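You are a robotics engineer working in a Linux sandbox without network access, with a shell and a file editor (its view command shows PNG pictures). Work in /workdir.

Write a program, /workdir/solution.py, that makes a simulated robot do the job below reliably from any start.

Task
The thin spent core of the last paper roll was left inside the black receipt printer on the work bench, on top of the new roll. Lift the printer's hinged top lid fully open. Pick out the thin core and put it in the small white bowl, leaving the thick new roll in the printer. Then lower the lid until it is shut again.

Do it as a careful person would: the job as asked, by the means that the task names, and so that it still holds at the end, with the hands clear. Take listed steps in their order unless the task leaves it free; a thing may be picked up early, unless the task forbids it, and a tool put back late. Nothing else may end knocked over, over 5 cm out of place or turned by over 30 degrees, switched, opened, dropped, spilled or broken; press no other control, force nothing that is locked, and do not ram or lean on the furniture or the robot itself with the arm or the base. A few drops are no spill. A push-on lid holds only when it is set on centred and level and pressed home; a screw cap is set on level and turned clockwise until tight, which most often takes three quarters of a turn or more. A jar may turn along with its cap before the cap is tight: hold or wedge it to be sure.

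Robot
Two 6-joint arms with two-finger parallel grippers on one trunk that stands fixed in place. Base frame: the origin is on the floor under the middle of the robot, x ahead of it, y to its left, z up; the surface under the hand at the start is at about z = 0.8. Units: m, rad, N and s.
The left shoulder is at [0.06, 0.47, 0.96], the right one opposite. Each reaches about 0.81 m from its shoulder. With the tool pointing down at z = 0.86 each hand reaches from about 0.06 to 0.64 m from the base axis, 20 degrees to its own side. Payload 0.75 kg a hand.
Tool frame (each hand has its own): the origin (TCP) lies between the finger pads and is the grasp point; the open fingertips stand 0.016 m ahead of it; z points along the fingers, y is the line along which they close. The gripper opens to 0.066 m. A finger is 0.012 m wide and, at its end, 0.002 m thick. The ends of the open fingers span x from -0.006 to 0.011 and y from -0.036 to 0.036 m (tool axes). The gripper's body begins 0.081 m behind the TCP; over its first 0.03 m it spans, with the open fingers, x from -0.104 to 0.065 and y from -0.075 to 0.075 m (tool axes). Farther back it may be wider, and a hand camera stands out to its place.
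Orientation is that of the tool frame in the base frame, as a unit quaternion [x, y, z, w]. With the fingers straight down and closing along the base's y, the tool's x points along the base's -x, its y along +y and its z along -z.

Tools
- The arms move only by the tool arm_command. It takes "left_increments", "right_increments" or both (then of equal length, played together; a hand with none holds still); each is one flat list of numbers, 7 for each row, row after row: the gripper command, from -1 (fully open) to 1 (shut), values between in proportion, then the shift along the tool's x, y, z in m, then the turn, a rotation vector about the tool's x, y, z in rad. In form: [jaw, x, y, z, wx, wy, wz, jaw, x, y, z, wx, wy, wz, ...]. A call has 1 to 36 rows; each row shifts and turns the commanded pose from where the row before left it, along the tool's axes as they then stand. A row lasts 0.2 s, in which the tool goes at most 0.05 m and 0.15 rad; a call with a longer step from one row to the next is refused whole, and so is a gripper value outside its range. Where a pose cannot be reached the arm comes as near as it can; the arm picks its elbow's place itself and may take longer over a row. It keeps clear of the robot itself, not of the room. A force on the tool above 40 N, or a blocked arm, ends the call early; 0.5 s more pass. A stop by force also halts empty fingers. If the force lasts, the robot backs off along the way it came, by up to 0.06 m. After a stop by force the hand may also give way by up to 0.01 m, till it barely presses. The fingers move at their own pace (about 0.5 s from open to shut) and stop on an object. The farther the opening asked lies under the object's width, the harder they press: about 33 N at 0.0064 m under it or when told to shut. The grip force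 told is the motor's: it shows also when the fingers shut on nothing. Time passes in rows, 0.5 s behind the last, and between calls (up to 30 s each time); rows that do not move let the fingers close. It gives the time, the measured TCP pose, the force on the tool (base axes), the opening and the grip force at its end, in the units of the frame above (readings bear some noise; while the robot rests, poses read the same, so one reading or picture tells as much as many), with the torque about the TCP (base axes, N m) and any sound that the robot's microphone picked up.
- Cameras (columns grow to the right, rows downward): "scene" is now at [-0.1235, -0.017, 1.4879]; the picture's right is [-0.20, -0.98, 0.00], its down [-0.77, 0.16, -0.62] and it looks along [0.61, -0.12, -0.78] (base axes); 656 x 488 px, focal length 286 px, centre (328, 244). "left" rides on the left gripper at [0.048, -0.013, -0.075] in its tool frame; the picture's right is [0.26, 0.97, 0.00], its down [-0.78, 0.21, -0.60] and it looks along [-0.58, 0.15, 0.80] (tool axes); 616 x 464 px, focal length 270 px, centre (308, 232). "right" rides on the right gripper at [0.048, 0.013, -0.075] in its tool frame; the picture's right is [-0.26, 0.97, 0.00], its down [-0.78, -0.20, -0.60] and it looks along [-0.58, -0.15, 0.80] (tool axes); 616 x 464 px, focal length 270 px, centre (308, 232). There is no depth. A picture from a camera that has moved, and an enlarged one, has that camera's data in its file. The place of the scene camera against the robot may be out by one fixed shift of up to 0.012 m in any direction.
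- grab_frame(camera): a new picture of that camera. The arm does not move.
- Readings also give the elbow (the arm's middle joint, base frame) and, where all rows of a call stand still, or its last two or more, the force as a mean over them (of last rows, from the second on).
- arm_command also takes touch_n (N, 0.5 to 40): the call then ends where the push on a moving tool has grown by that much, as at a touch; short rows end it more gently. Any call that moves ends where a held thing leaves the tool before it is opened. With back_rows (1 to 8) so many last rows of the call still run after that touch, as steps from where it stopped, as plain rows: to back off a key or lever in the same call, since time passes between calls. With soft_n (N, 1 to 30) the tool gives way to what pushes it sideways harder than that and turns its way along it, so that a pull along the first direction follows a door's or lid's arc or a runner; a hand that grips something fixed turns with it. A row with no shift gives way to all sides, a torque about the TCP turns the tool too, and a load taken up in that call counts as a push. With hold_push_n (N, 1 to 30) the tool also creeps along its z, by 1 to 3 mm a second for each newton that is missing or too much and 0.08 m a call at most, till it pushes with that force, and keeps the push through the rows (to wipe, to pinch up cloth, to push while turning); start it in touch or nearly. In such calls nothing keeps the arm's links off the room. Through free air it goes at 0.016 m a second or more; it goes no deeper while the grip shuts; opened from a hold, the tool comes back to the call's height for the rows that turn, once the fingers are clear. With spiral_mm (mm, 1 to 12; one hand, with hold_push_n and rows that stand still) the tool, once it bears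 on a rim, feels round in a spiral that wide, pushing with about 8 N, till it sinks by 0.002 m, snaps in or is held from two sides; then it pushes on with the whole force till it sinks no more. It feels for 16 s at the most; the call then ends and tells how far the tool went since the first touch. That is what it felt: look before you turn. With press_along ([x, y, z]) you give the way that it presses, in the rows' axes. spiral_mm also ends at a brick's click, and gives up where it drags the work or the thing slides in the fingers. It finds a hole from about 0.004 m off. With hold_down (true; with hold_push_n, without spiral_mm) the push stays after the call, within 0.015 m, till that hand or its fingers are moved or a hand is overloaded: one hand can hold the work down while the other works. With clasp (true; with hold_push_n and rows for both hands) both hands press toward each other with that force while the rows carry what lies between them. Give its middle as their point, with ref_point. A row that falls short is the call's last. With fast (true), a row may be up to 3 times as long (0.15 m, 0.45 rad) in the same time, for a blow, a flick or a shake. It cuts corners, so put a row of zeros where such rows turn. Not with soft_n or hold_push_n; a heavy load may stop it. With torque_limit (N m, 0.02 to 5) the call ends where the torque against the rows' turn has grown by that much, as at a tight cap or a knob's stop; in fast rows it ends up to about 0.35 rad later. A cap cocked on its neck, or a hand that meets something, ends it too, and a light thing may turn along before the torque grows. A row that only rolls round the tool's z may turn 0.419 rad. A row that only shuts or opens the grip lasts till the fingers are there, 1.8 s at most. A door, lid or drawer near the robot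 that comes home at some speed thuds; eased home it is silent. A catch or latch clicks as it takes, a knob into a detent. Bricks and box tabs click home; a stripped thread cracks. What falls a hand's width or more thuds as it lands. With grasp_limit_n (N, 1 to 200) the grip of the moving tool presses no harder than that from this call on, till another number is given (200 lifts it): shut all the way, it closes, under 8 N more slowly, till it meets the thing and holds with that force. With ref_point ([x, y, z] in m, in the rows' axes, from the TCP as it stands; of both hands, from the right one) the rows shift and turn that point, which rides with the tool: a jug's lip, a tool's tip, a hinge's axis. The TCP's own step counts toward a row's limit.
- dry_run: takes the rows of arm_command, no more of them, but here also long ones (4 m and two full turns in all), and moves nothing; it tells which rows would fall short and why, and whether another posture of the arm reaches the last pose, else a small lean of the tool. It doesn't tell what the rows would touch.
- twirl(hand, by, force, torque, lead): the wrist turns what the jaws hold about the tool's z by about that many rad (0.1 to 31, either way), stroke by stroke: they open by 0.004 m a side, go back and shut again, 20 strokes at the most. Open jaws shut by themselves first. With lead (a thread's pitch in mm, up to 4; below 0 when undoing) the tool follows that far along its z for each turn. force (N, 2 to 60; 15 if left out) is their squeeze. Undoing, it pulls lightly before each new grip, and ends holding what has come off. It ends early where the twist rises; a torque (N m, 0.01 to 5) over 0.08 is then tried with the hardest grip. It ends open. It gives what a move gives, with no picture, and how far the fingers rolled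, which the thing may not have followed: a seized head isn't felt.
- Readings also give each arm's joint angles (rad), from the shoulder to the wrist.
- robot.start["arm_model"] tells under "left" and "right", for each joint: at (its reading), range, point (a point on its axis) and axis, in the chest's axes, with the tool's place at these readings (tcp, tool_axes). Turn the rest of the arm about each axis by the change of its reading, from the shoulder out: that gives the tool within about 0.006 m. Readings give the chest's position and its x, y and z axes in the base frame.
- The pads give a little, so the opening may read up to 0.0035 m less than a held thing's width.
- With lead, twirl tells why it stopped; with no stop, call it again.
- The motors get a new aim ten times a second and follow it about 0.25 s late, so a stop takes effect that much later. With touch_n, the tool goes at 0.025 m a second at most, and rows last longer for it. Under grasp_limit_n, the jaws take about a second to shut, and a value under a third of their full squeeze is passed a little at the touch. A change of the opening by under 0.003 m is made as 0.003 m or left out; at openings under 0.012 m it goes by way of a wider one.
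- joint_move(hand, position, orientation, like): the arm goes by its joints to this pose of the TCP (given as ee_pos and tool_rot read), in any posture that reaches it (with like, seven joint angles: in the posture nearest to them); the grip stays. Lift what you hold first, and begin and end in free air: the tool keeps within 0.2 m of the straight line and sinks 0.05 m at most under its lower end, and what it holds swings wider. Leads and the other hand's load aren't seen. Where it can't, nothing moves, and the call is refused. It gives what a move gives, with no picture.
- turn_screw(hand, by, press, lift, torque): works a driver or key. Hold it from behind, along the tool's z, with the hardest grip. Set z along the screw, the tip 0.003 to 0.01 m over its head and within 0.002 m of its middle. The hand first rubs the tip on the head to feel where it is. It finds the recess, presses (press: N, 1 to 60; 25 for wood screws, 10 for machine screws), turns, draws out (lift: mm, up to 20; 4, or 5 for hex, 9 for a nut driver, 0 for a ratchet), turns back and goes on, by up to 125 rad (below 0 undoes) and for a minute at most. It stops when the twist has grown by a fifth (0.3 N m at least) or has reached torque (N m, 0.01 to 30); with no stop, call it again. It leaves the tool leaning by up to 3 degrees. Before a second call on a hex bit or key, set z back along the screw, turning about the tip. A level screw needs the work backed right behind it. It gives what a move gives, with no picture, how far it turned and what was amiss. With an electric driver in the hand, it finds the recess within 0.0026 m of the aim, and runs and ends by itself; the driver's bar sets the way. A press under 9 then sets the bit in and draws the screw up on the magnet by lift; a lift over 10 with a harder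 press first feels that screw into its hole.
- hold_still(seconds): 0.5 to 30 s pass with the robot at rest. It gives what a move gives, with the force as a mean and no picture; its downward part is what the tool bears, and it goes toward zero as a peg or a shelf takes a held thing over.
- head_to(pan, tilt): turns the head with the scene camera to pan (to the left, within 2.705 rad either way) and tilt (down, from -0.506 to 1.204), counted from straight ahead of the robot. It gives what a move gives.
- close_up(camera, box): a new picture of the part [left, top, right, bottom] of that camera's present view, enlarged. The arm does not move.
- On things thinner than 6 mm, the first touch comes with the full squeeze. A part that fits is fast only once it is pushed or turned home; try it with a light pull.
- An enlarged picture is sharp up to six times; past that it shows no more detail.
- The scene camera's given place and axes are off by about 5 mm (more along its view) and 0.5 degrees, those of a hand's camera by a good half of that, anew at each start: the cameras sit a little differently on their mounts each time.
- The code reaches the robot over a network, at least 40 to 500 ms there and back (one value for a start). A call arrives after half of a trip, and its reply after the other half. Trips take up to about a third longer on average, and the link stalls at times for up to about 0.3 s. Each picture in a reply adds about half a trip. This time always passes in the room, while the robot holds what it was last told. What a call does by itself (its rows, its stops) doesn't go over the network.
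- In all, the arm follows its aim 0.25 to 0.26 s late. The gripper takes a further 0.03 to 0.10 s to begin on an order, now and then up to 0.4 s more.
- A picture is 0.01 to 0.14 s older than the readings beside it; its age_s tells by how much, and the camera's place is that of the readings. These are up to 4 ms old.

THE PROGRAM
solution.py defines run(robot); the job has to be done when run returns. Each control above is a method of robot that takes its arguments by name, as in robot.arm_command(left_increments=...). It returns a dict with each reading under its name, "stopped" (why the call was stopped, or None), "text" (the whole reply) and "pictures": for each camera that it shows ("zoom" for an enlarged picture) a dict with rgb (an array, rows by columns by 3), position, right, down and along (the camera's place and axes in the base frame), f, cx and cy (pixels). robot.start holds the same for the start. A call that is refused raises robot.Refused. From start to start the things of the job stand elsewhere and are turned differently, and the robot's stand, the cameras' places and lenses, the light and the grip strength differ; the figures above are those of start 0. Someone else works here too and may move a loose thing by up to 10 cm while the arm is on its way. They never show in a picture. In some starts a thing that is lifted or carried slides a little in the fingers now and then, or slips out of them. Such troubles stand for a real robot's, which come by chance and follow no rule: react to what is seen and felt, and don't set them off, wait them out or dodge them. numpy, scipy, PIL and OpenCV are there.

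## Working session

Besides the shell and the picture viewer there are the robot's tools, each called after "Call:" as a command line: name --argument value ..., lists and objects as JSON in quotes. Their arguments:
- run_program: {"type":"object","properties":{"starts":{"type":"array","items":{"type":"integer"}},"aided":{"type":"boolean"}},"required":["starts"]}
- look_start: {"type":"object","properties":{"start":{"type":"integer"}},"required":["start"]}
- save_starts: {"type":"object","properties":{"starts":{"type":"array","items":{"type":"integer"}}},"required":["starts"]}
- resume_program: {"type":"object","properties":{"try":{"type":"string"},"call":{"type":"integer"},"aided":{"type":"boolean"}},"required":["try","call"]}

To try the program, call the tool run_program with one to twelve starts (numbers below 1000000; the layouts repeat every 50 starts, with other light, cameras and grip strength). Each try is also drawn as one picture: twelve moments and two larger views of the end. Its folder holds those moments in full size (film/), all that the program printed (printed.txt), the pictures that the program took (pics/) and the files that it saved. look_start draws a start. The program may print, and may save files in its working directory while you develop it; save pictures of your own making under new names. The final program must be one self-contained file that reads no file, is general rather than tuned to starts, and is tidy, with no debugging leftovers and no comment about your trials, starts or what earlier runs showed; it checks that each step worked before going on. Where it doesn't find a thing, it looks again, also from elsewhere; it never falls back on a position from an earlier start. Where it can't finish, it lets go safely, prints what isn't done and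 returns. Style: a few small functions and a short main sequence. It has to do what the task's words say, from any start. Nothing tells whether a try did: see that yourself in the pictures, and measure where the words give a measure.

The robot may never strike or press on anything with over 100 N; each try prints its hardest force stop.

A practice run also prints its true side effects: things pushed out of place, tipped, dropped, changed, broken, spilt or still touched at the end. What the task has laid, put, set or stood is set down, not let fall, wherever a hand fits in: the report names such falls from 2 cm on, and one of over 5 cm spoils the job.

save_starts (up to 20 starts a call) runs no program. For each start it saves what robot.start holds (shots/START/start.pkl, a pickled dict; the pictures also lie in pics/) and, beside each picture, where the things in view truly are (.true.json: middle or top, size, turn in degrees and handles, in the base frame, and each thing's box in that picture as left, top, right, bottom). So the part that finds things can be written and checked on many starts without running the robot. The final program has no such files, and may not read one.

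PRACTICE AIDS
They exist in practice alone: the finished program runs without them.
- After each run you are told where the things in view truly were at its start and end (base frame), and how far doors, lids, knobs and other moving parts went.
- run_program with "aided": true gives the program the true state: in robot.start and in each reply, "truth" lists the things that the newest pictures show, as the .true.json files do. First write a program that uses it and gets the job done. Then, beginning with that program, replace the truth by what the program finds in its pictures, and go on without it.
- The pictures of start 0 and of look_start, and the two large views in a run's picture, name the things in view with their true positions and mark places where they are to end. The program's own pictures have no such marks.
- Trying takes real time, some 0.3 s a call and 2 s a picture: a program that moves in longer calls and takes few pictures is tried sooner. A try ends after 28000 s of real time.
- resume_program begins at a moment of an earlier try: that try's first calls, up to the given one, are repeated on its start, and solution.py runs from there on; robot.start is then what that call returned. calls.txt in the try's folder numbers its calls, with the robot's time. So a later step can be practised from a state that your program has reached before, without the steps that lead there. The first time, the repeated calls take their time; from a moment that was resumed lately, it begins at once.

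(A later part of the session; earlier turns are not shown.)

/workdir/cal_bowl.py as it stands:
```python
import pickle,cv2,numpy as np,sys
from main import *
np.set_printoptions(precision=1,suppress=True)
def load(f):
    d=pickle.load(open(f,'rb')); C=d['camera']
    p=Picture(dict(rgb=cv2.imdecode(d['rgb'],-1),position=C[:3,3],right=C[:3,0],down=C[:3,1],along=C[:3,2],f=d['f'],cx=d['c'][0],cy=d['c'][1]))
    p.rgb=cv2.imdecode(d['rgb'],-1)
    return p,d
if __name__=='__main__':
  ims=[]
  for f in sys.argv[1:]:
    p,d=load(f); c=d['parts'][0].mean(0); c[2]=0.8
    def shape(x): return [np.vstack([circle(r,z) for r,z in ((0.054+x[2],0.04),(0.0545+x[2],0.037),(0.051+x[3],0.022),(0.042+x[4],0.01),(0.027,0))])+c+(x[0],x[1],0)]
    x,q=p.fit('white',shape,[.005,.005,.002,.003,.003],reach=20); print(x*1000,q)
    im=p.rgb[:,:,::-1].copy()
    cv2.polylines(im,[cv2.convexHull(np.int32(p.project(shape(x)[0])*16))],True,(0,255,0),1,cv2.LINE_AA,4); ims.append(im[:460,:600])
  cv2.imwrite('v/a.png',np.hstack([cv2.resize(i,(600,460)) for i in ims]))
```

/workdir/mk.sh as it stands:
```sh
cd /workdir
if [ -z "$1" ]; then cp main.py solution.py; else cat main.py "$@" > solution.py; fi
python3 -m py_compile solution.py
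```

Call:
run_program --starts '[287,290,297,251,264,273,284,309,331,346]'

```text
start 287: the program ran to its end; ended at 221 s after 160 calls; force stops 0; side effects: none; picture: runs/043_start287/film.png
truly, at the start (base frame, m): receipt printer paper lid middle [0.524, 0.2, 0.912], turned to -0.0 degrees (shut 0.0, open 95.0); spent roll core middle [0.45, 0.2, 0.94], turned -90.0 degrees; small bowl middle [0.379, 0.008, 0.821], turned -69.0 degrees; receipt printer middle [0.5, 0.2, 0.861], turned -90.0 degrees; leather strap middle [0.565, -0.5, 0.802], turned -92.0 degrees
truly, at the end (base frame, m): receipt printer paper lid middle [0.524, 0.2, 0.912], turned to -0.0 degrees (shut 0.0, open 95.0); spent roll core middle [0.38, 0.006, 0.828], turned 89.0 degrees; small bowl middle [0.379, 0.008, 0.821], turned -69.0 degrees; receipt printer middle [0.501, 0.199, 0.861], turned -90.0 degrees; leather strap middle [0.565, -0.5, 0.802], turned -92.0 degrees; ribbon bracelet middle [0.575, 0.44, 0.811], turned -90.0 degrees; leather strap middle [0.62, -0.48, 0.802], turned -90.0 degrees; corded bracelet middle [0.6, -0.29, 0.808], turned -90.0 degrees
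truly, parts that move: receipt printer paper lid turns from 0 (shut) to 95 (open) degrees: -0 at the start, -0 to 95 on the way, -0 at the end; tag drawer slides from 0 (shut) to 320 (open) mm: 0 at the start, 0 to 0 on the way, 0 at the end; brown fob key ring turns from -120 (shut) to 120 (open) degrees: -0.1 at the start, -0.1 to -0.1 on the way, -0.1 at the end; strap drawer slides from 0 (shut) to 320 (open) mm: 0 at the start, 0 to 0 on the way, 0 at the end; teal fob key ring turns from -120 (shut) to 120 (open) degrees: -0.1 at the start, -0.1 to -0.1 on the way, -0.1 at the end; teal fob rivet slides from 0 (shut) to 3 (open) mm: 0 at the start, 0 to 0 on the way, 0 at the end; press ram slides from 0 (shut) to 30 (open) mm: 0 at the start, 0 to 0 on the way, 0 at the end
Done: the core is in the bowl and the lid is shut.

start 290: the program ran to its end; ended at 162 s after 116 calls; force stops 0; side effects: none; picture: runs/043_start290/film.png
truly, at the start (base frame, m): receipt printer paper lid middle [0.474, 0.1, 0.912], turned to -0.0 degrees (shut 0.0, open 95.0); spent roll core middle [0.4, 0.1, 0.94], turned -90.0 degrees; small bowl middle [0.368, -0.162, 0.821], turned -122.0 degrees; receipt printer middle [0.45, 0.1, 0.861], turned -90.0 degrees; care card middle [0.535, -0.072, 0.801], turned -90.0 degrees; ribbon bracelet middle [0.525, 0.34, 0.811], turned -90.0 degrees; receipt printer cord middle [0.59, 0.076, 0.836]
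truly, at the end (base frame, m): receipt printer paper lid middle [0.473, 0.104, 0.912], turned to -0.0 degrees (shut 0.0, open 95.0); spent roll core middle [0.369, -0.16, 0.828], turned -93.0 degrees; small bowl middle [0.368, -0.162, 0.821], turned -122.0 degrees; ribbon bracelet middle [0.525, 0.34, 0.811], turned -90.0 degrees; corded bracelet middle [0.55, -0.39, 0.808], turned -90.0 degrees; sponge middle [0.55, 0.5, 0.816]; leather strap middle [0.515, -0.6, 0.802], turned -92.0 degrees; leather strap middle [0.57, -0.58, 0.802], turned -90.0 degrees; receipt printer middle [0.449, 0.104, 0.861], turned -91.0 degrees; leather key fob middle [0.55, -0.21, 0.803], turned -90.0 degrees; press lever middle [0.749, -0.414, 1.098], turned to -0.0 degrees (shut 0.0, open 63.0); brown fob rivet middle [0.55, -0.195, 0.81], slid to 0.0 (shut 0.0, open 0.003); ribbon bracelet middle [0.625, -0.3, 0.812], turned -90.0 degrees
truly, parts that move: receipt printer paper lid turns from 0 (shut) to 95 (open) degrees: -0 at the start, -0 to 95 on the way, -0 at the end; burnishing wheel turns from 0 (shut) to 360 (open) degrees: -0 at the start, -0 to -0 on the way, -0 at the end; press ram slides from 0 (shut) to 30 (open) mm: 0 at the start, 0 to 0 on the way, 0 at the end; burnisher switch turns from 0 (shut) to 60 (open) degrees: 0 at the start, 0 to 0 on the way, 0 at the end; brown fob rivet slides from 0 (shut) to 3 (open) mm: 0 at the start, 0 to 0 on the way, 0 at the end; brown fob key ring turns from -120 (shut) to 120 (open) degrees: -0.1 at the start, -0.1 to -0.1 on the way, -0.1 at the end; teal fob rivet slides from 0 (shut) to 3 (open) mm: 0 at the start, 0 to 0 on the way, 0 at the end; teal fob key ring turns from -120 (shut) to 120 (open) degrees: -0.1 at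 the start, -0.1 to -0.1 on the way, -0.1 at the end
Done: the core is in the bowl and the lid is shut.

start 297: the program ran to its end; ended at 203 s after 115 calls; force stops 0; side effects: none; picture: runs/043_start297/film.png
truly, at the start (base frame, m): receipt printer paper lid middle [0.524, 0.1, 0.912], turned to -0.0 degrees (shut 0.0, open 95.0); spent roll core middle [0.45, 0.1, 0.94], turned -90.0 degrees; small bowl middle [0.319, -0.2, 0.821], turned 72.0 degrees; receipt printer middle [0.5, 0.1, 0.861], turned -90.0 degrees
truly, at the end (base frame, m): receipt printer paper lid middle [0.52, 0.101, 0.912], turned to -0.0 degrees (shut 0.0, open 95.0); spent roll core middle [0.317, -0.199, 0.828], turned -88.0 degrees; small bowl middle [0.319, -0.2, 0.821], turned 72.0 degrees; ribbon bracelet middle [0.575, 0.34, 0.811], turned -90.0 degrees; sponge middle [0.6, 0.5, 0.816]; corded bracelet middle [0.6, -0.39, 0.808], turned -90.0 degrees; leather strap middle [0.565, -0.6, 0.802], turned -92.0 degrees
truly, parts that move: receipt printer paper lid turns from 0 (shut) to 95 (open) degrees: -0 at the start, -0 to 95 on the way, -0 at the end; tag drawer slides from 0 (shut) to 320 (open) mm: 0 at the start, 0 to 0 on the way, 0 at the end; strap drawer slides from 0 (shut) to 320 (open) mm: 0 at the start, 0 to 0 on the way, 0 at the end; burnishing wheel turns from 0 (shut) to 360 (open) degrees: -0 at the start, -0 to -0 on the way, -0 at the end; tool drawer slides from 0 (shut) to 320 (open) mm: 0 at the start, 0 to 0 on the way, 0 at the end; burnisher switch turns from 0 (shut) to 60 (open) degrees: 0 at the start, 0 to 0 on the way, 0 at the end; press ram slides from 0 (shut) to 30 (open) mm: 0 at the start, 0 to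 0 on the way, 0 at the end; brown fob rivet slides from 0 (shut) to 3 (open) mm: 0 at the start, 0 to 0 on the way, 0 at the end
Done: the core is in the bowl and the lid is shut.

start 251: the program ran to its end; ended at 204 s after 148 calls; force stops 0; side effects: none; picture: runs/043_start251/film.png
truly, at the start (base frame, m): receipt printer paper lid middle [0.474, 0.2, 0.912], turned to -0.0 degrees (shut 0.0, open 95.0); spent roll core middle [0.4, 0.2, 0.94], turned -90.0 degrees; small bowl middle [0.293, -0.06, 0.821], turned -88.0 degrees; receipt printer middle [0.45, 0.2, 0.861], turned -90.0 degrees; leather strap middle [0.515, -0.5, 0.802], turned -92.0 degrees; leather strap middle [0.57, -0.48, 0.802], turned -90.0 degrees
truly, at the end (base frame, m): receipt printer paper lid middle [0.474, 0.2, 0.912], turned to -0.0 degrees (shut 0.0, open 95.0); spent roll core middle [0.292, -0.058, 0.828], turned 92.0 degrees; small bowl middle [0.293, -0.06, 0.821], turned -88.0 degrees; ribbon bracelet middle [0.525, 0.44, 0.811], turned -90.0 degrees; receipt printer middle [0.45, 0.2, 0.861], turned -90.0 degrees; leather strap middle [0.515, -0.5, 0.802], turned -92.0 degrees; leather strap middle [0.57, -0.48, 0.802], turned -90.0 degrees; sponge middle [0.55, 0.6, 0.816]; corded bracelet middle [0.55, -0.29, 0.808], turned -90.0 degrees; box lid middle [0.642, 0.41, 0.832], turned -86.0 degrees; gift box middle [0.642, 0.41, 0.816], turned -86.0 degrees
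truly, parts that move: receipt printer paper lid turns from 0 (shut) to 95 (open) degrees: -0 at the start, -0 to 95 on the way, -0 at the end; brown fob key ring turns from -120 (shut) to 120 (open) degrees: -0.1 at the start, -0.1 to -0.1 on the way, -0.1 at the end; teal fob key ring turns from -120 (shut) to 120 (open) degrees: -0.1 at the start, -0.1 to -0.1 on the way, -0.1 at the end; teal fob rivet slides from 0 (shut) to 3 (open) mm: 0 at the start, 0 to 0 on the way, 0 at the end; brown fob rivet slides from 0 (shut) to 3 (open) mm: 0 at the start, 0 to 0 on the way, 0 at the end; burnishing wheel turns from 0 (shut) to 360 (open) degrees: -0 at the start, -0 to -0 on the way, -0 at the end
Done: the core is in the bowl and the lid is shut.

start 264: the program ran to its end; ended at 162 s after 112 calls; force stops 0; side effects: none; picture: runs/043_start264/film.png
truly, at the start (base frame, m): receipt printer paper lid middle [0.474, 0.15, 0.912], turned to -0.0 degrees (shut 0.0, open 95.0); spent roll core middle [0.4, 0.15, 0.94], turned -90.0 degrees; small bowl middle [0.343, -0.034, 0.821], turned -107.0 degrees; receipt printer middle [0.45, 0.15, 0.861], turned -90.0 degrees; leather strap middle [0.515, -0.55, 0.802], turned -92.0 degrees; ribbon bracelet middle [0.525, 0.39, 0.811], turned -90.0 degrees; corded bracelet middle [0.55, -0.34, 0.808], turned -90.0 degrees; leather strap middle [0.57, -0.53, 0.802], turned -90.0 degrees
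truly, at the end (base frame, m): receipt printer paper lid middle [0.476, 0.151, 0.912], turned to -0.0 degrees (shut 0.0, open 95.0); spent roll core middle [0.342, -0.034, 0.828], turned -89.0 degrees; small bowl middle [0.343, -0.034, 0.821], turned -107.0 degrees; ribbon bracelet middle [0.525, 0.39, 0.811], turned -90.0 degrees; leather strap middle [0.515, -0.55, 0.802], turned -92.0 degrees; corded bracelet middle [0.55, -0.34, 0.808], turned -90.0 degrees; sponge middle [0.55, 0.55, 0.816]; receipt printer middle [0.452, 0.151, 0.861], turned -91.0 degrees; leather strap middle [0.57, -0.53, 0.802], turned -90.0 degrees
truly, parts that move: receipt printer paper lid turns from 0 (shut) to 95 (open) degrees: -0 at the start, -0 to 95 on the way, -0 at the end; press ram slides from 0 (shut) to 30 (open) mm: 0 at the start, 0 to 0 on the way, 0 at the end; brown fob rivet slides from 0 (shut) to 3 (open) mm: 0 at the start, 0 to 0 on the way, 0 at the end; brown fob key ring turns from -120 (shut) to 120 (open) degrees: -0.1 at the start, -0.1 to -0.1 on the way, -0.1 at the end; teal fob rivet slides from 0 (shut) to 3 (open) mm: 0 at the start, 0 to 0 on the way, 0 at the end; teal fob key ring turns from -120 (shut) to 120 (open) degrees: -0.1 at the start, -0.1 to -0.1 on the way, -0.1 at the end
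Done: the core is in the bowl and the lid is shut.

start 273: the program ran to its end; ended at 209 s after 151 calls; force stops 0; side effects: none; picture: runs/043_start273/film.png
truly, at the start (base frame, m): receipt printer paper lid middle [0.524, 0.2, 0.912], turned to -0.0 degrees (shut 0.0, open 95.0); spent roll core middle [0.45, 0.2, 0.94], turned -90.0 degrees; small bowl middle [0.479, -0.146, 0.821], turned 131.0 degrees; receipt printer middle [0.5, 0.2, 0.861], turned -90.0 degrees; leather strap middle [0.565, -0.5, 0.802], turned -92.0 degrees
truly, at the end (base frame, m): receipt printer paper lid middle [0.523, 0.2, 0.912], turned to -0.0 degrees (shut 0.0, open 95.0); spent roll core middle [0.48, -0.144, 0.828], turned 90.0 degrees; small bowl middle [0.479, -0.146, 0.821], turned 131.0 degrees; receipt printer middle [0.499, 0.2, 0.861], turned -90.0 degrees; ribbon bracelet middle [0.575, 0.44, 0.811], turned -90.0 degrees; leather strap middle [0.565, -0.5, 0.802], turned -92.0 degrees; sponge middle [0.6, 0.6, 0.816]; leather strap middle [0.62, -0.48, 0.802], turned -90.0 degrees
truly, parts that move: receipt printer paper lid turns from 0 (shut) to 95 (open) degrees: -0 at the start, -0 to 95 on the way, -0 at the end; tag drawer slides from 0 (shut) to 320 (open) mm: 0 at the start, 0 to 0 on the way, 0 at the end; brown fob key ring turns from -120 (shut) to 120 (open) degrees: -0.1 at the start, -0.1 to -0.1 on the way, -0.1 at the end; strap drawer slides from 0 (shut) to 320 (open) mm: 0 at the start, 0 to 0 on the way, 0 at the end; teal fob key ring turns from -120 (shut) to 120 (open) degrees: -0.1 at the start, -0.1 to -0.1 on the way, -0.1 at the end; teal fob rivet slides from 0 (shut) to 3 (open) mm: 0 at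 the start, 0 to 0 on the way, 0 at the end; tool drawer slides from 0 (shut) to 320 (open) mm: 0 at the start, 0 to 0 on the way, 0 at the end; burnisher switch turns from 0 (shut) to 60 (open) degrees: 0 at the start, 0 to 0 on the way, 0 at the end
Done: the core is in the bowl and the lid is shut.

start 284: the program ran to its end; ended at 217 s after 154 calls; force stops 0; side effects: none; picture: runs/043_start284/film.png
truly, at the start (base frame, m): receipt printer paper lid middle [0.474, 0.2, 0.912], turned to -0.0 degrees (shut 0.0, open 95.0); spent roll core middle [0.4, 0.2, 0.94], turned -90.0 degrees; small bowl middle [0.266, -0.006, 0.821], turned 14.0 degrees; receipt printer middle [0.45, 0.2, 0.861], turned -90.0 degrees; leather strap middle [0.515, -0.5, 0.802], turned -92.0 degrees; leather strap middle [0.57, -0.48, 0.802], turned -90.0 degrees
truly, at the end (base frame, m): receipt printer paper lid middle [0.473, 0.202, 0.912], turned to -0.0 degrees (shut 0.0, open 95.0); spent roll core middle [0.266, -0.005, 0.828], turned 90.0 degrees; small bowl middle [0.266, -0.006, 0.821], turned 14.0 degrees; ribbon bracelet middle [0.525, 0.44, 0.811], turned -90.0 degrees; receipt printer middle [0.449, 0.202, 0.861], turned -90.0 degrees; leather strap middle [0.515, -0.5, 0.802], turned -92.0 degrees; sponge middle [0.55, 0.6, 0.816]; leather strap middle [0.57, -0.48, 0.802], turned -90.0 degrees; corded bracelet middle [0.55, -0.29, 0.808], turned -90.0 degrees; box lid middle [0.642, 0.41, 0.832], turned -86.0 degrees
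truly, parts that move: receipt printer paper lid turns from 0 (shut) to 95 (open) degrees: -0 at the start, -0 to 95 on the way, -0 at the end; brown fob key ring turns from -120 (shut) to 120 (open) degrees: -0.1 at the start, -0.1 to -0.1 on the way, -0.1 at the end; teal fob key ring turns from -120 (shut) to 120 (open) degrees: -0.1 at the start, -0.1 to -0.1 on the way, -0.1 at the end; brown fob rivet slides from 0 (shut) to 3 (open) mm: 0 at the start, 0 to 0 on the way, 0 at the end
Done: the core is in the bowl and the lid is shut.

start 309: the program ran to its end; ended at 209 s after 145 calls; force stops 0; side effects: none; picture: runs/043_start309/film.png
truly, at the start (base frame, m): receipt printer paper lid middle [0.474, 0.15, 0.912], turned to -0.0 degrees (shut 0.0, open 95.0); spent roll core middle [0.4, 0.15, 0.94], turned -90.0 degrees; small bowl middle [0.476, -0.15, 0.821], turned 175.0 degrees; receipt printer middle [0.45, 0.15, 0.861], turned -90.0 degrees; leather strap middle [0.515, -0.55, 0.802], turned -92.0 degrees; receipt printer cord middle [0.59, 0.126, 0.836]; corded bracelet middle [0.55, -0.34, 0.808], turned -90.0 degrees
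truly, at the end (base frame, m): receipt printer paper lid middle [0.474, 0.15, 0.912], turned to -0.0 degrees (shut 0.0, open 95.0); spent roll core middle [0.372, -0.373, 0.811], turned -92.0 degrees; small bowl middle [0.476, -0.15, 0.821], turned 175.0 degrees; ribbon bracelet middle [0.525, 0.39, 0.811], turned -90.0 degrees; leather strap middle [0.515, -0.55, 0.802], turned -92.0 degrees; corded bracelet middle [0.55, -0.34, 0.808], turned -90.0 degrees; sponge middle [0.55, 0.55, 0.816]; leather strap middle [0.57, -0.53, 0.802], turned -90.0 degrees; receipt printer middle [0.45, 0.15, 0.861], turned -90.0 degrees; press lever middle [0.749, -0.364, 1.098], turned to -0.0 degrees (shut 0.0, open 63.0); box lid middle [0.642, 0.36, 0.832], turned -86.0 degrees
truly, parts that move: receipt printer paper lid turns from 0 (shut) to 95 (open) degrees: -0 at the start, -0 to -0 on the way, -0 at the end; tool drawer slides from 0 (shut) to 320 (open) mm: 0 at the start, 0 to 0 on the way, 0 at the end; burnishing wheel turns from 0 (shut) to 360 (open) degrees: -0 at the start, -0 to -0 on the way, -0 at the end; burnisher switch turns from 0 (shut) to 60 (open) degrees: 0 at the start, 0 to 0 on the way, 0 at the end; press ram slides from 0 (shut) to 30 (open) mm: 0 at the start, 0 to 0 on the way, 0 at the end; brown fob key ring turns from -120 (shut) to 120 (open) degrees: -0.1 at the start, -0.1 to -0.1 on the way, -0.1 at the end; teal fob rivet slides from 0 (shut) to 3 (open) mm: 0 at the start, 0 to 0 on the way, 0 at the end; teal fob key ring turns from -120 (shut) to 120 (open) degrees: -0.1 at the start, -0.1 to -0.1 on the way, -0.1 at the end
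Trying again: the left hand does not see the printer where it was
Trying again: the left hand does not see the printer where it was
Trying again: the left hand does not see the printer where it was
Trying again: the left hand does not see the printer where it was
Trying again: the left hand does not see the printer where it was
Trying again: the left hand does not see the printer where it was
Trying again: the left hand does not see the printer where it was
Trying again: the left hand does not see the printer where it was
Not done: open the lid, put the core in the bowl, shut the lid

start 331: the program ran to its end; ended at 317 s after 298 calls; force stops 0; side effects: none; picture: runs/043_start331/film.png
truly, at the start (base frame, m): receipt printer paper lid middle [0.474, 0.15, 0.912], turned to -0.0 degrees (shut 0.0, open 95.0); spent roll core middle [0.4, 0.15, 0.94], turned -90.0 degrees; small bowl middle [0.361, -0.019, 0.821], turned -20.0 degrees; receipt printer middle [0.45, 0.15, 0.861], turned -90.0 degrees; ribbon bracelet middle [0.525, 0.39, 0.811], turned -90.0 degrees; leather strap middle [0.515, -0.55, 0.802], turned -92.0 degrees
truly, at the end (base frame, m): receipt printer paper lid middle [0.558, 0.15, 0.972], turned to 92.7 degrees (shut 0.0, open 95.0); spent roll core middle [0.361, -0.019, 0.828], turned 88.0 degrees; small bowl middle [0.361, -0.019, 0.821], turned -21.0 degrees; ribbon bracelet middle [0.525, 0.39, 0.811], turned -90.0 degrees; leather strap middle [0.515, -0.55, 0.802], turned -92.0 degrees; receipt printer middle [0.449, 0.15, 0.861], turned -90.0 degrees; corded bracelet middle [0.55, -0.34, 0.808], turned -90.0 degrees; sponge middle [0.55, 0.55, 0.816]; leather strap middle [0.57, -0.53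, 0.802], turned -90.0 degrees; till roll middle [0.465, 0.154, 0.846], turned -90.0 degrees
truly, parts that move: receipt printer paper lid turns from 0 (shut) to 95 (open) degrees: -0 at the start, -0 to 95 on the way, 92.7 at the end; teal fob key ring turns from -120 (shut) to 120 (open) degrees: -0.1 at the start, -0.1 to -0.1 on the way, -0.1 at the end; brown fob key ring turns from -120 (shut) to 120 (open) degrees: -0.1 at the start, -0.1 to -0.1 on the way, -0.1 at the end; teal fob rivet slides from 0 (shut) to 3 (open) mm: 0 at the start, 0 to 0 on the way, 0 at the end; strap drawer slides from 0 (shut) to 320 (open) mm: 0 at the start, 0 to 0 on the way, 0 at the end; press ram slides from 0 (shut) to 30 (open) mm: 0 at the start, 0 to 0 on the way, 0 at the end; brown fob rivet slides from 0 (shut) to 3 (open) mm: 0 at the start, 0 to 0 on the way, 0 at the end
Trying again: the core is not in sight
Trying again: the core is not in sight
Trying again: the core is not in sight
Trying again: the core is not in sight
Trying again: the core is not in sight
Trying again: the core is not in sight
Trying again: the core is not in sight
Not done: put the core in the bowl, shut the lid

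start 346: the program ran to its end; ended at 209 s after 156 calls; force stops 0; side effects: none; picture: runs/043_start346/film.png
truly, at the start (base frame, m): receipt printer paper lid middle [0.524, 0.2, 0.912], turned to -0.0 degrees (shut 0.0, open 95.0); spent roll core middle [0.45, 0.2, 0.94], turned -90.0 degrees; small bowl middle [0.408, -0.151, 0.821], turned -160.0 degrees; receipt printer middle [0.5, 0.2, 0.861], turned -90.0 degrees; leather strap middle [0.565, -0.5, 0.802], turned -92.0 degrees
truly, at the end (base frame, m): receipt printer paper lid middle [0.525, 0.2, 0.912], turned to -0.0 degrees (shut 0.0, open 95.0); spent roll core middle [0.409, -0.15, 0.828], turned 91.0 degrees; small bowl middle [0.408, -0.151, 0.821], turned -160.0 degrees; receipt printer middle [0.501, 0.2, 0.861], turned -91.0 degrees; ribbon bracelet middle [0.575, 0.44, 0.811], turned -90.0 degrees; leather strap middle [0.565, -0.5, 0.802], turned -92.0 degrees; sponge middle [0.6, 0.6, 0.816]; corded bracelet middle [0.6, -0.29, 0.808], turned -90.0 degrees
truly, parts that move: receipt printer paper lid turns from 0 (shut) to 95 (open) degrees: -0 at the start, -0 to 95 on the way, -0 at the end; tag drawer slides from 0 (shut) to 320 (open) mm: 0 at the start, 0 to 0 on the way, 0 at the end; brown fob key ring turns from -120 (shut) to 120 (open) degrees: -0.1 at the start, -0.1 to -0.1 on the way, -0.1 at the end; strap drawer slides from 0 (shut) to 320 (open) mm: 0 at the start, 0 to 0 on the way, 0 at the end; teal fob key ring turns from -120 (shut) to 120 (open) degrees: -0.1 at the start, -0.1 to -0.1 on the way, -0.1 at the end; brown fob rivet slides from 0 (shut) to 3 (open) mm: 0 at the start, 0 to 0 on the way, 0 at the end; teal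 fob rivet slides from 0 (shut) to 3 (open) mm: 0 at the start, 0 to 0 on the way, 0 at the end; tool drawer slides from 0 (shut) to 320 (open) mm: 0 at the start, 0 to 0 on the way, 0 at the end
Done: the core is in the bowl and the lid is shut.
```

```bash
cd /workdir; ls runs/043_start309/pics | head -60; ls runs/043_start331/pics | grep png | head -70; cat runs/043_start309/calls.txt | cut -c1-110 | sed -n 30,75p
```

```text
000_left.json
000_left.png
000_right.json
000_right.png
000_scene.json
000_scene.png
003_left.json
003_left.png
007_right.json
007_right.png
008_scene.json
008_scene.png
009_zoom.json
009_zoom.png
010_scene.json
010_scene.png
011_zoom.json
011_zoom.png
012_scene.json
012_scene.png
013_zoom.json
013_zoom.png
019_right.json
019_right.png
021_right.json
021_right.png
024_right.json
024_right.png
026_right.json
026_right.png
033_right.json
033_right.png
039_scene.json
039_scene.png
040_zoom.json
040_zoom.png
044_left.json
044_left.png
047_left.json
047_left.png
051_left.json
051_left.png
054_scene.json
054_scene.png
055_zoom.json
055_zoom.png
059_left.json
059_left.png
062_left.json
062_left.png
066_left.json
066_left.png
069_scene.json
069_scene.png
070_zoom.json
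070_zoom.png
074_left.json
074_left.png
077_left.json
077_left.png
000_left.png
000_right.png
000_scene.png
003_left.png
007_right.png
008_scene.png
009_zoom.png
010_scene.png
011_zoom.png
012_scene.png
013_zoom.png
017_left.png
019_left.png
021_left.png
024_left.png
031_left.png
046_left.png
047_scene.png
048_zoom.png
049_scene.png
050_zoom.png
051_scene.png
052_zoom.png
054_scene.png
055_zoom.png
057_scene.png
058_zoom.png
059_zoom.png
061_scene.png
062_zoom.png
064_left.png
067_left.png
069_left.png
091_left.png
092_scene.png
093_zoom.png
094_scene.png
095_zoom.png
096_zoom.png
097_scene.png
098_zoom.png
099_scene.png
100_zoom.png
104_right.png
107_right.png
110_right.png
112_right.png
119_right.png
124_scene.png
125_zoom.png
129_right.png
133_right.png
135_right.png
138_right.png
140_right.png
151_right.png
152_scene.png
153_zoom.png
154_zoom.png
155_scene.png
156_zoom.png
157_scene.png
158_zoom.png
159_zoom.png
160_zoom.png
162_scene.png
163_zoom.png
164_zoom.png
165_zoom.png
167_scene.png
30 37.6 s arm_command
31 44.5 s arm_command
32 45.4 s arm_command
33 45.5 s grab_frame
34 46.0 s close_up
35 48.1 s arm_command
36 51.8 s arm_command
37 51.9 s grab_frame
38 55.0 s arm_command
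39 56.2 s arm_command
40 56.4 s grab_frame
41 59.4 s arm_command
42 61.9 s arm_command
43 62.0 s grab_frame
44 63.1 s arm_command
45 63.9 s arm_command
46 64.0 s grab_frame
47 64.6 s close_up
48 66.7 s arm_command
49 70.4 s arm_command
50 70.5 s grab_frame
51 73.6 s arm_command
52 74.8 s arm_command
53 75.0 s grab_frame
54 78.2 s arm_command
55 80.6 s arm_command
56 80.7 s grab_frame
57 81.8 s arm_command
58 82.7 s arm_command
59 82.8 s grab_frame
60 83.3 s close_up
61 85.4 s arm_command
62 89.2 s arm_command
63 89.3 s grab_frame
64 92.2 s arm_command
65 93.5 s arm_command
66 93.5 s grab_frame
67 96.7 s arm_command
68 99.2 s arm_command
69 99.3 s grab_frame
70 100.4 s arm_command
71 101.2 s arm_command
72 101.3 s grab_frame
73 101.9 s close_up
74 104.1 s arm_command
75 107.8 s arm_command
```

View /workdir/runs/043_start309/film.png

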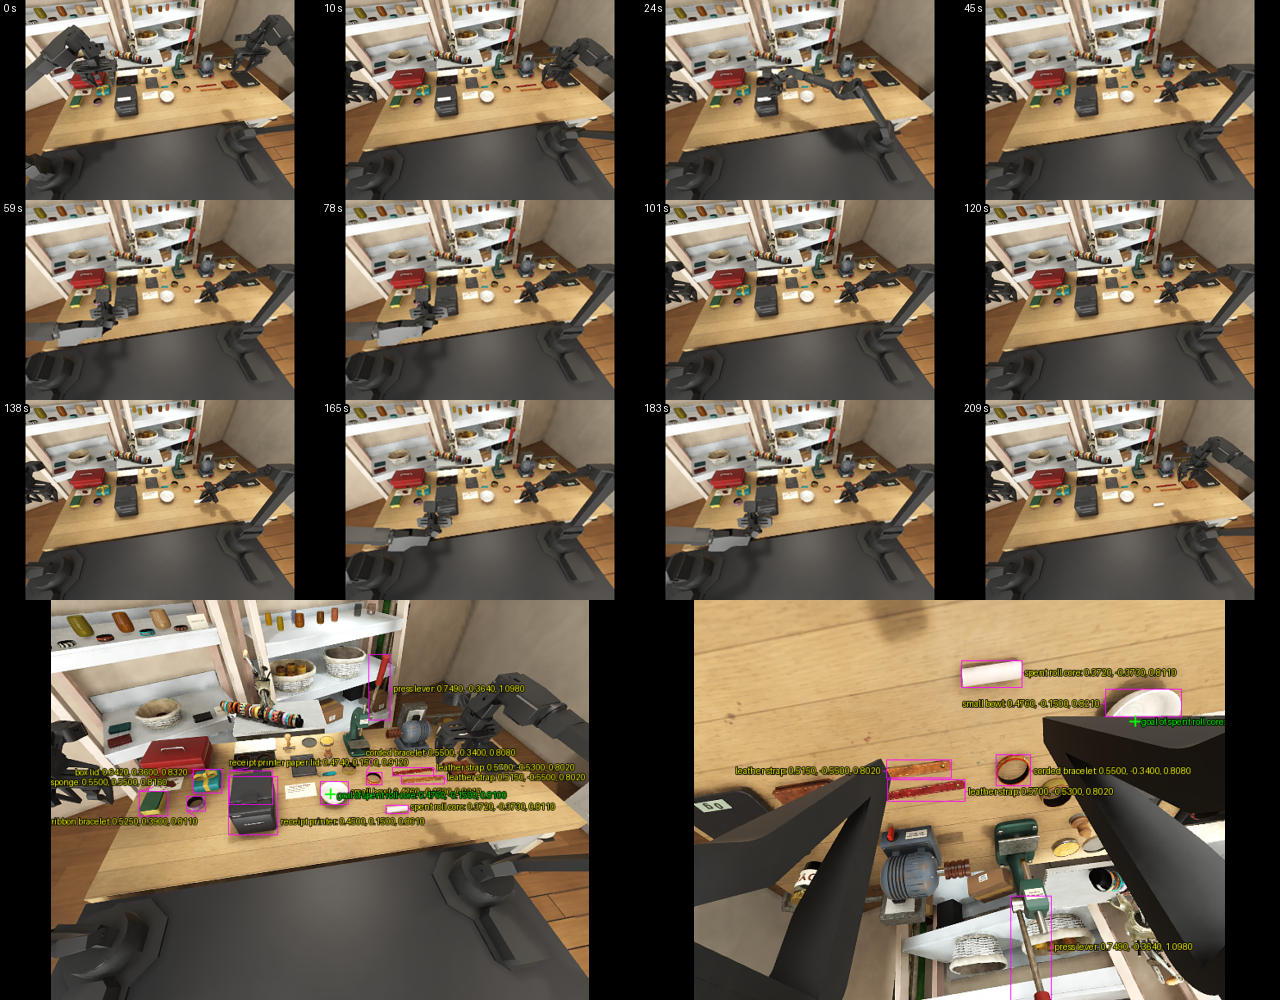

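```bash
cd /workdir && bash mk.sh dev.py; cat mont.py fits.sh | head -40
```

```text
import sys
from PIL import Image, ImageDraw
fs=sys.argv[2:]; n=int(sys.argv[1])
w,h=(480,360) if n>=4 else (616,464)
W=Image.new('RGB',(w*min(n,len(fs)),h*((len(fs)+n-1)//n)))
for i,f in enumerate(fs):
    m=Image.open(f).convert('RGB'); m.thumbnail((w,h),Image.LANCZOS)
    ImageDraw.Draw(m).text((3,3),f.split('/')[1]+' '+f.split('/')[-1],fill=(255,255,0))
    W.paste(m,((i%n)*w,(i//n)*h))
W.save('/workdir/v/a.png')
# fits.sh rundir ncols n1 n2 ...
cd /workdir; d=$1; c=$2; shift; shift; fs=""
for n in "$@"; do if [ -f runs/$d/pics/$n.png ]; then fs="$fs runs/$d/pics/$n.png"; else fs="$fs runs/$d/fit$(printf %02d $n).jpg"; fi; done
python3 mont.py $c $fs
```

Call:
run_program --starts '[309]' --aided true

```text
start 309: the program ran to its end; ended at 206 s after 146 calls; force stops 0; side effects: none; picture: runs/044_start309/film.png
truly, at the start (base frame, m): receipt printer paper lid middle [0.474, 0.15, 0.912], turned to -0.0 degrees (shut 0.0, open 95.0); spent roll core middle [0.4, 0.15, 0.94], turned -90.0 degrees; small bowl middle [0.476, -0.15, 0.821], turned 175.0 degrees; receipt printer middle [0.45, 0.15, 0.861], turned -90.0 degrees; leather strap middle [0.515, -0.55, 0.802], turned -92.0 degrees; receipt printer cord middle [0.59, 0.126, 0.836]; corded bracelet middle [0.55, -0.34, 0.808], turned -90.0 degrees
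truly, at the end (base frame, m): receipt printer paper lid middle [0.474, 0.15, 0.912], turned to -0.0 degrees (shut 0.0, open 95.0); spent roll core middle [0.375, -0.373, 0.811], turned -92.0 degrees; small bowl middle [0.476, -0.15, 0.821], turned 175.0 degrees; ribbon bracelet middle [0.525, 0.39, 0.811], turned -90.0 degrees; leather strap middle [0.515, -0.55, 0.802], turned -92.0 degrees; corded bracelet middle [0.55, -0.34, 0.808], turned -90.0 degrees; sponge middle [0.55, 0.55, 0.816]; leather strap middle [0.57, -0.53, 0.802], turned -90.0 degrees; receipt printer middle [0.45, 0.15, 0.861], turned -90.0 degrees; press lever middle [0.749, -0.364, 1.098], turned to -0.0 degrees (shut 0.0, open 63.0); box lid middle [0.642, 0.36, 0.832], turned -86.0 degrees
truly, parts that move: receipt printer paper lid turns from 0 (shut) to 95 (open) degrees: -0 at the start, -0 to -0 on the way, -0 at the end; tool drawer slides from 0 (shut) to 320 (open) mm: 0 at the start, 0 to 0 on the way, 0 at the end; burnishing wheel turns from 0 (shut) to 360 (open) degrees: -0 at the start, -0 to -0 on the way, -0 at the end; burnisher switch turns from 0 (shut) to 60 (open) degrees: 0 at the start, 0 to 0 on the way, 0 at the end; press ram slides from 0 (shut) to 30 (open) mm: 0 at the start, 0 to 0 on the way, 0 at the end; brown fob key ring turns from -120 (shut) to 120 (open) degrees: -0.1 at the start, -0.1 to -0.1 on the way, -0.1 at the end; teal fob rivet slides from 0 (shut) to 3 (open) mm: 0 at the start, 0 to 0 on the way, 0 at the end; teal fob key ring turns from -120 (shut) to 120 (open) degrees: -0.1 at the start, -0.1 to -0.1 on the way, -0.1 at the end
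Trying again: the left hand does not see the printer where it was
Trying again: the left hand does not see the printer where it was
Trying again: the left hand does not see the printer where it was
Trying again: the left hand does not see the printer where it was
Trying again: the left hand does not see the printer where it was
Trying again: the left hand does not see the printer where it was
Trying again: the left hand does not see the printer where it was
Trying again: the left hand does not see the printer where it was
Not done: open the lid, put the core in the bowl, shut the lid
```

```bash
cd /workdir; grep -E "FIT|TROUB|find_|^l " runs/044_start309/dev.txt | cut -c1-190 | head -60
```

```text
l park         t1 to [0.3   0.186 1.159] err [1.  0.1 1.7] rot [-0.1 -0.3 -0. ] w 0.0659 F [ 13. -14.  13.] q [ 0.12  1.08 -0.    1.95]
l park         t4 to [0.3  0.44 1.1 ] err [-2.6  0.9  4.3] rot [-0.9 -0.8  0. ] w 0.0659 F [10. -3.  8.] q [-0.51  1.91  0.01  1.55]
  FIT 1 find_fingers<park black share 0.78 x [-2.8 -4.7  3. ]
  FIT 2 find_fingers<park black share 0.83 x [ 6.5  1.9 -2.5]
  FIT 3 find_printer<g black share 0.80 x [ 7.   4.8 -0.6  1.2  0.1]
  FIT 4 find_printer<g black share 0.45 x [ 7.4  5.  -1.2  1.3 -5.4]
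  FIT 5 find_printer<g black share 0.39 x [ 14.5   7.2  11.3 -15.1 168.6]
   find_printer (array([0.433 , 0.1388, 0.8   ]), np.float64(0.1)) 0.0
  FIT 6 find_white<find_bowl white share 0.96 x [-3.3  1.8  0.7 -0. ]
   find_bowl (array([ 0.4587, -0.1642,  0.8007]), np.float64(-0.0)) 
  FIT 7 find_white<find_core white share 0.90 x [  -5.9   10.5    4.1 -106.1]
   find_core (array([0.3822, 0.1392, 0.9411]), np.float64(89.9)) 
  FIT 8 sight<close_in any share 0.94 x [-14.9  -6.8  -0.9  -1.6 -21.7  21.3]
  FIT 9 sight<close_in any share 0.93 x [-0.9 -1.2  0.5 -1.3 -1.   2.2]
  FIT 10 sight<close_in any share 0.91 x [ 0.1 -2.7  1.3 -2.4  1.6 -1.9]
  FIT 11 sight<close_in any share 0.94 x [ 0.2 -1.2  1.  -1.4  1.1 -1.8]
  FIT 12 find_held<take_core any share 0.84 x [ 0.2  0.1  1.1 -3.1  0. ]
  FIT 13 find_printer<g black share 0.81 x [19.   4.7  0.1  0.7  0.1]
  FIT 14 find_printer<g black share 0.45 x [  19.1    4.8   -0.1    1.2 -120.8]
  FIT 15 find_printer<g black share 0.39 x [ 23.8   6.3  14.2 -10.4 154.5]
   find_printer (array([0.433 , 0.1387, 0.8   ]), np.float64(0.0)) 0.0
l close_in     t52 to [0.261 0.139 0.997] err [0.5 0.4 1.5] rot [ 0.1 -0.3 -0.1] w 0.0659 F [ 0. 14. -1.] q [ 0.04  2.04 -1.06  1.21]
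  FIT 16 sight<close_in black share 0.77 x [-15.8 -45.   25.7  40.5  15.  -25.6]
l close_in     t55 to [0.261 0.139 0.997] err [-5.4 -5.  -3.5] rot [ 0.3  0.  -0.9] w 0.0659 F [  1. -15.  -3.] q [ 0.    2.21 -1.12  1.15]
l close_in     t56 to [0.261 0.139 0.997] err [-0.2  0.6  0.7] rot [-0.8  0.   0.5] w 0.0659 F [  0. -13.  -3.] q [-0.01  2.21 -1.12  1.15]
  FIT 17 sight<close_in black share 0.74 x [-13.7  -3.8 -10.4  -0.9 -31.5  47.6]
TROUBLE the left hand does not see the printer where it was
l park         t59 to [0.276 0.184 1.03 ] err [ 2.7 -1.1  4.6] rot [ 0.1 -1.1 -0.1] w 0.0659 F [ 0.  2. -8.] q [-0.12  2.1  -1.07  1.25]
l park         t62 to [0.3  0.44 1.1 ] err [ 0.   4.5 -0.7] rot [-0.1 -0.2  0.2] w 0.0659 F [ -9.  -0. -10.] q [-0.5   1.92 -0.    1.54]
  FIT 18 find_fingers<park black share 0.80 x [-0.1  0.   0.2]
  FIT 19 find_printer<g black share 0.81 x [  6.9  16.7  -0.1 262.2   0.1]
  FIT 20 find_printer<g black share 0.41 x [  15.3   19.7   10.5  243.7 -103.5]
  FIT 21 find_printer<g black share 0.39 x [ 13.9  18.9  12.3 246.6 166.5]
   find_printer (array([0.4329, 0.1387, 0.8   ]), np.float64(0.0)) 0.0
l close_in     t70 to [0.261 0.139 0.997] err [-0.1 -1.3 -0. ] rot [ 0.2 -0.   0.2] w 0.0659 F [ 1. 13. -2.] q [ 0.04  2.03 -1.06  1.21]
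  FIT 22 sight<close_in black share 0.76 x [-15.7 -45.4  25.   36.9   9.7 -26.4]
l close_in     t73 to [0.261 0.139 0.997] err [-6.7 -4.6 -0. ] rot [ 0.1  0.2 -1.4] w 0.0659 F [  1. -15.  -2.] q [-0.02  2.21 -1.12  1.14]
l close_in     t74 to [0.261 0.139 0.997] err [0.1 0.1 0.3] rot [-0.2 -0.1 -0.1] w 0.0659 F [ -1. -14.  -3.] q [-0.02  2.22 -1.12  1.14]
  FIT 23 sight<close_in black share 0.74 x [-14.4  -3.2  -9.7   3.7 -30.2  51.2]
TROUBLE the left hand does not see the printer where it was
l park         t78 to [0.276 0.184 1.03 ] err [ 2.7 -0.6  2.8] rot [-0.7 -1.5  0.3] w 0.0659 F [ 1.  0. -9.] q [-0.12  2.11 -1.08  1.24]
l park         t80 to [0.3  0.44 1.1 ] err [-0.8  5.7  0.3] rot [ 0.4 -0.1  1.5] w 0.0659 F [-8.  0. -9.] q [-0.5   1.92 -0.01  1.55]
  FIT 24 find_fingers<park black share 0.83 x [-0.1  0.   0.3]
  FIT 25 find_printer<g black share 0.81 x [  7.   16.8  -0.1 262.1   0.1]
  FIT 26 find_printer<g black share 0.45 x [  8.1  17.2  -1.9 260.3  -0.8]
  FIT 27 find_printer<g black share 0.39 x [ 12.8  18.5  13.3 248.8 161.7]
   find_printer (array([0.433 , 0.1388, 0.8   ]), np.float64(0.0)) 0.0
l close_in     t88 to [0.261 0.139 0.997] err [-0.4 -1.2  0.2] rot [ 0.3 -0.  -0. ] w 0.0659 F [ 0. 12. -1.] q [ 0.04  2.03 -1.06  1.21]
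  FIT 28 sight<close_in black share 0.75 x [-15.1 -45.7  25.4  37.5  11.7 -25.1]
l close_in     t91 to [0.261 0.139 0.997] err [-4.  -3.1 -0.4] rot [-0.1 -0.  -0.7] w 0.0659 F [  1. -15.  -3.] q [-0.01  2.21 -1.12  1.14]
l close_in     t92 to [0.261 0.139 0.997] err [ 0.5 -0.   0.1] rot [-0.3 -0.3  0.2] w 0.0659 F [  1. -12.  -2.] q [-0.01  2.22 -1.13  1.14]
  FIT 29 sight<close_in black share 0.74 x [-14.4  -2.8 -10.4   4.1 -28.7  47.4]
TROUBLE the left hand does not see the printer where it was
l park         t96 to [0.276 0.184 1.03 ] err [ 1.5 -0.7  1.9] rot [ 0.1 -0.8 -0.5] w 0.0659 F [  1.  -0. -10.] q [-0.12  2.11 -1.07  1.24]
l park         t98 to [0.3  0.44 1.1 ] err [ 1.3  2.9 -1.1] rot [-0.  -0.3  0.3] w 0.0659 F [-9. -0. -9.] q [-0.49  1.92 -0.    1.54]
  FIT 30 find_fingers<park black share 0.81 x [ 0.1 -0.  -0.4]
  FIT 31 find_printer<g black share 0.80 x [  7.   16.7   0.  262.1   0.1]
  FIT 32 find_printer<g black share 0.39 x [  7.8  17.1  -1.3 261.1 119.9]
  FIT 33 find_printer<g black share 0.39 x [ 13.1  18.7  13.2 248.1 160.6]
   find_printer (array([0.433 , 0.1387, 0.8   ]), np.float64(0.0)) 0.0
```

```bash
cd /workdir && bash fits.sh 044_start309 2 1 3 16 17
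```

```text
(no output)
```

View /workdir/v/a.png

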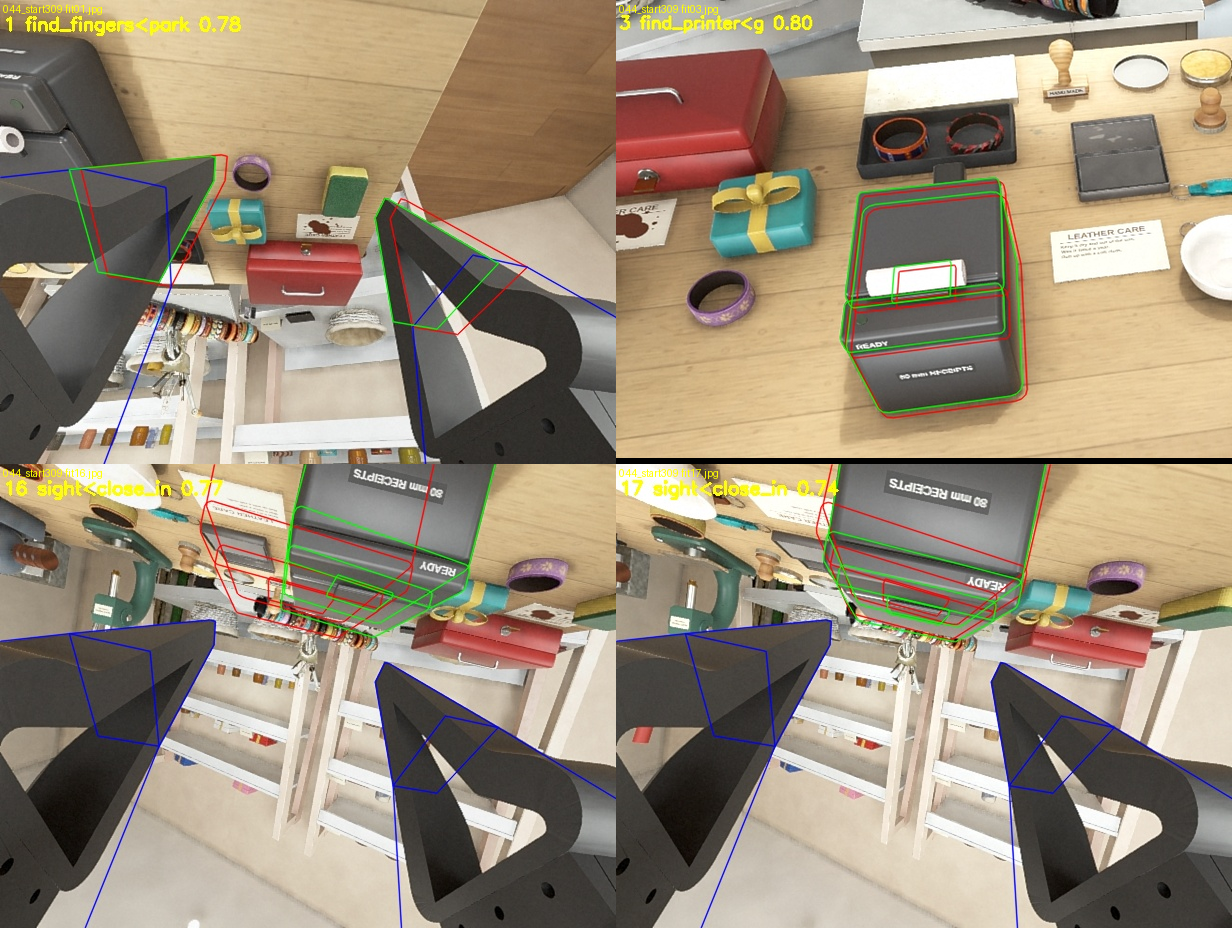

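```bash
cd /workdir; bash fits.sh 043_start331 2 153_zoom 154_zoom 151_right 152_scene; cat runs/043_start331/pics/154_zoom.json; cat t_in.py | head -40
```

```text
{"position": [-0.1186, 0.0001, 1.4922], "right": [0.001, -1.0, 0.0], "down": [-0.7516, -0.0008, -0.6596], "along": [0.6596, 0.0007, -0.7516], "f": 1394.5, "cx": 322.6, "cy": 119.3, "age_s": 0.039}import numpy as np,glob,re,json,sys
from PIL import Image
from main import *
def pic(f):
    d=json.load(open(f[:-4]+'.json')); d=d.get('camera',d); d['rgb']=np.array(Image.open(f).convert('RGB')); return Picture(d),d
def score(p,bowl,length=.024,beside=.016):
    places = moved(bowl, grid((-0.016, 0.017), (-0.016, 0.017), 0.027, 0.004))
    axis = np.linspace(-length, length, 7)[:, None] * (1, 0, 0); around = np.vstack([axis + (0, beside, 0), axis - (0, beside, 0)]); best=-9
    for yaw in np.radians(range(0,180,12)):
        inner, outer = (p.sample('white', p.project(places[:, None] + moved(heading(yaw), q)))[0] for q in (axis, around))
        best=max(best,(np.percentile(inner, 25, axis=1) - np.percentile(outer, 70, axis=1).clip(np.median(outer))).max())
    return best
from cal_bowl import load
def cases():
  for run in sorted(glob.glob('runs/01[3-7]*')+glob.glob('runs/02*')):
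    core=None; bowl=None; last=None
    for l in open(run+'/dev.txt'):
        m=re.search(r'TRUE\s+(roll core|small bowl) \(\[([^\]]*)\]',l)
        if m:
            v=np.array(eval(m[2]))
            if m[1]=='roll core': core=v
            else: bowl=v
        m=re.search(r'FIT (\d+) find_white<find_bowl',l)
        if m: last=int(m[1])
        if l.strip().startswith('find_bowl'):
            p,d=load(f'{run}/fit{last:02d}.pkl'); P=d['parts'][0]; c=P.mean(0); c[2]=P[:,2].min()
            yield run[5:],last,p,pose(c),bool(np.hypot(*(core-bowl)[:2])<.03 and core[2]<.84)
if __name__=='__main__':
    R=[(inside,round(float(score(p,B)),2),r,n) for r,n,p,B,inside in cases()]
    print('in ',len([r for r in R if r[0]]),sorted(r[1:] for r in R if r[0])[:10]); print('out',len([r for r in R if not r[0]]),sorted(r[1:] for r in R if not r[0])[-6:])
```

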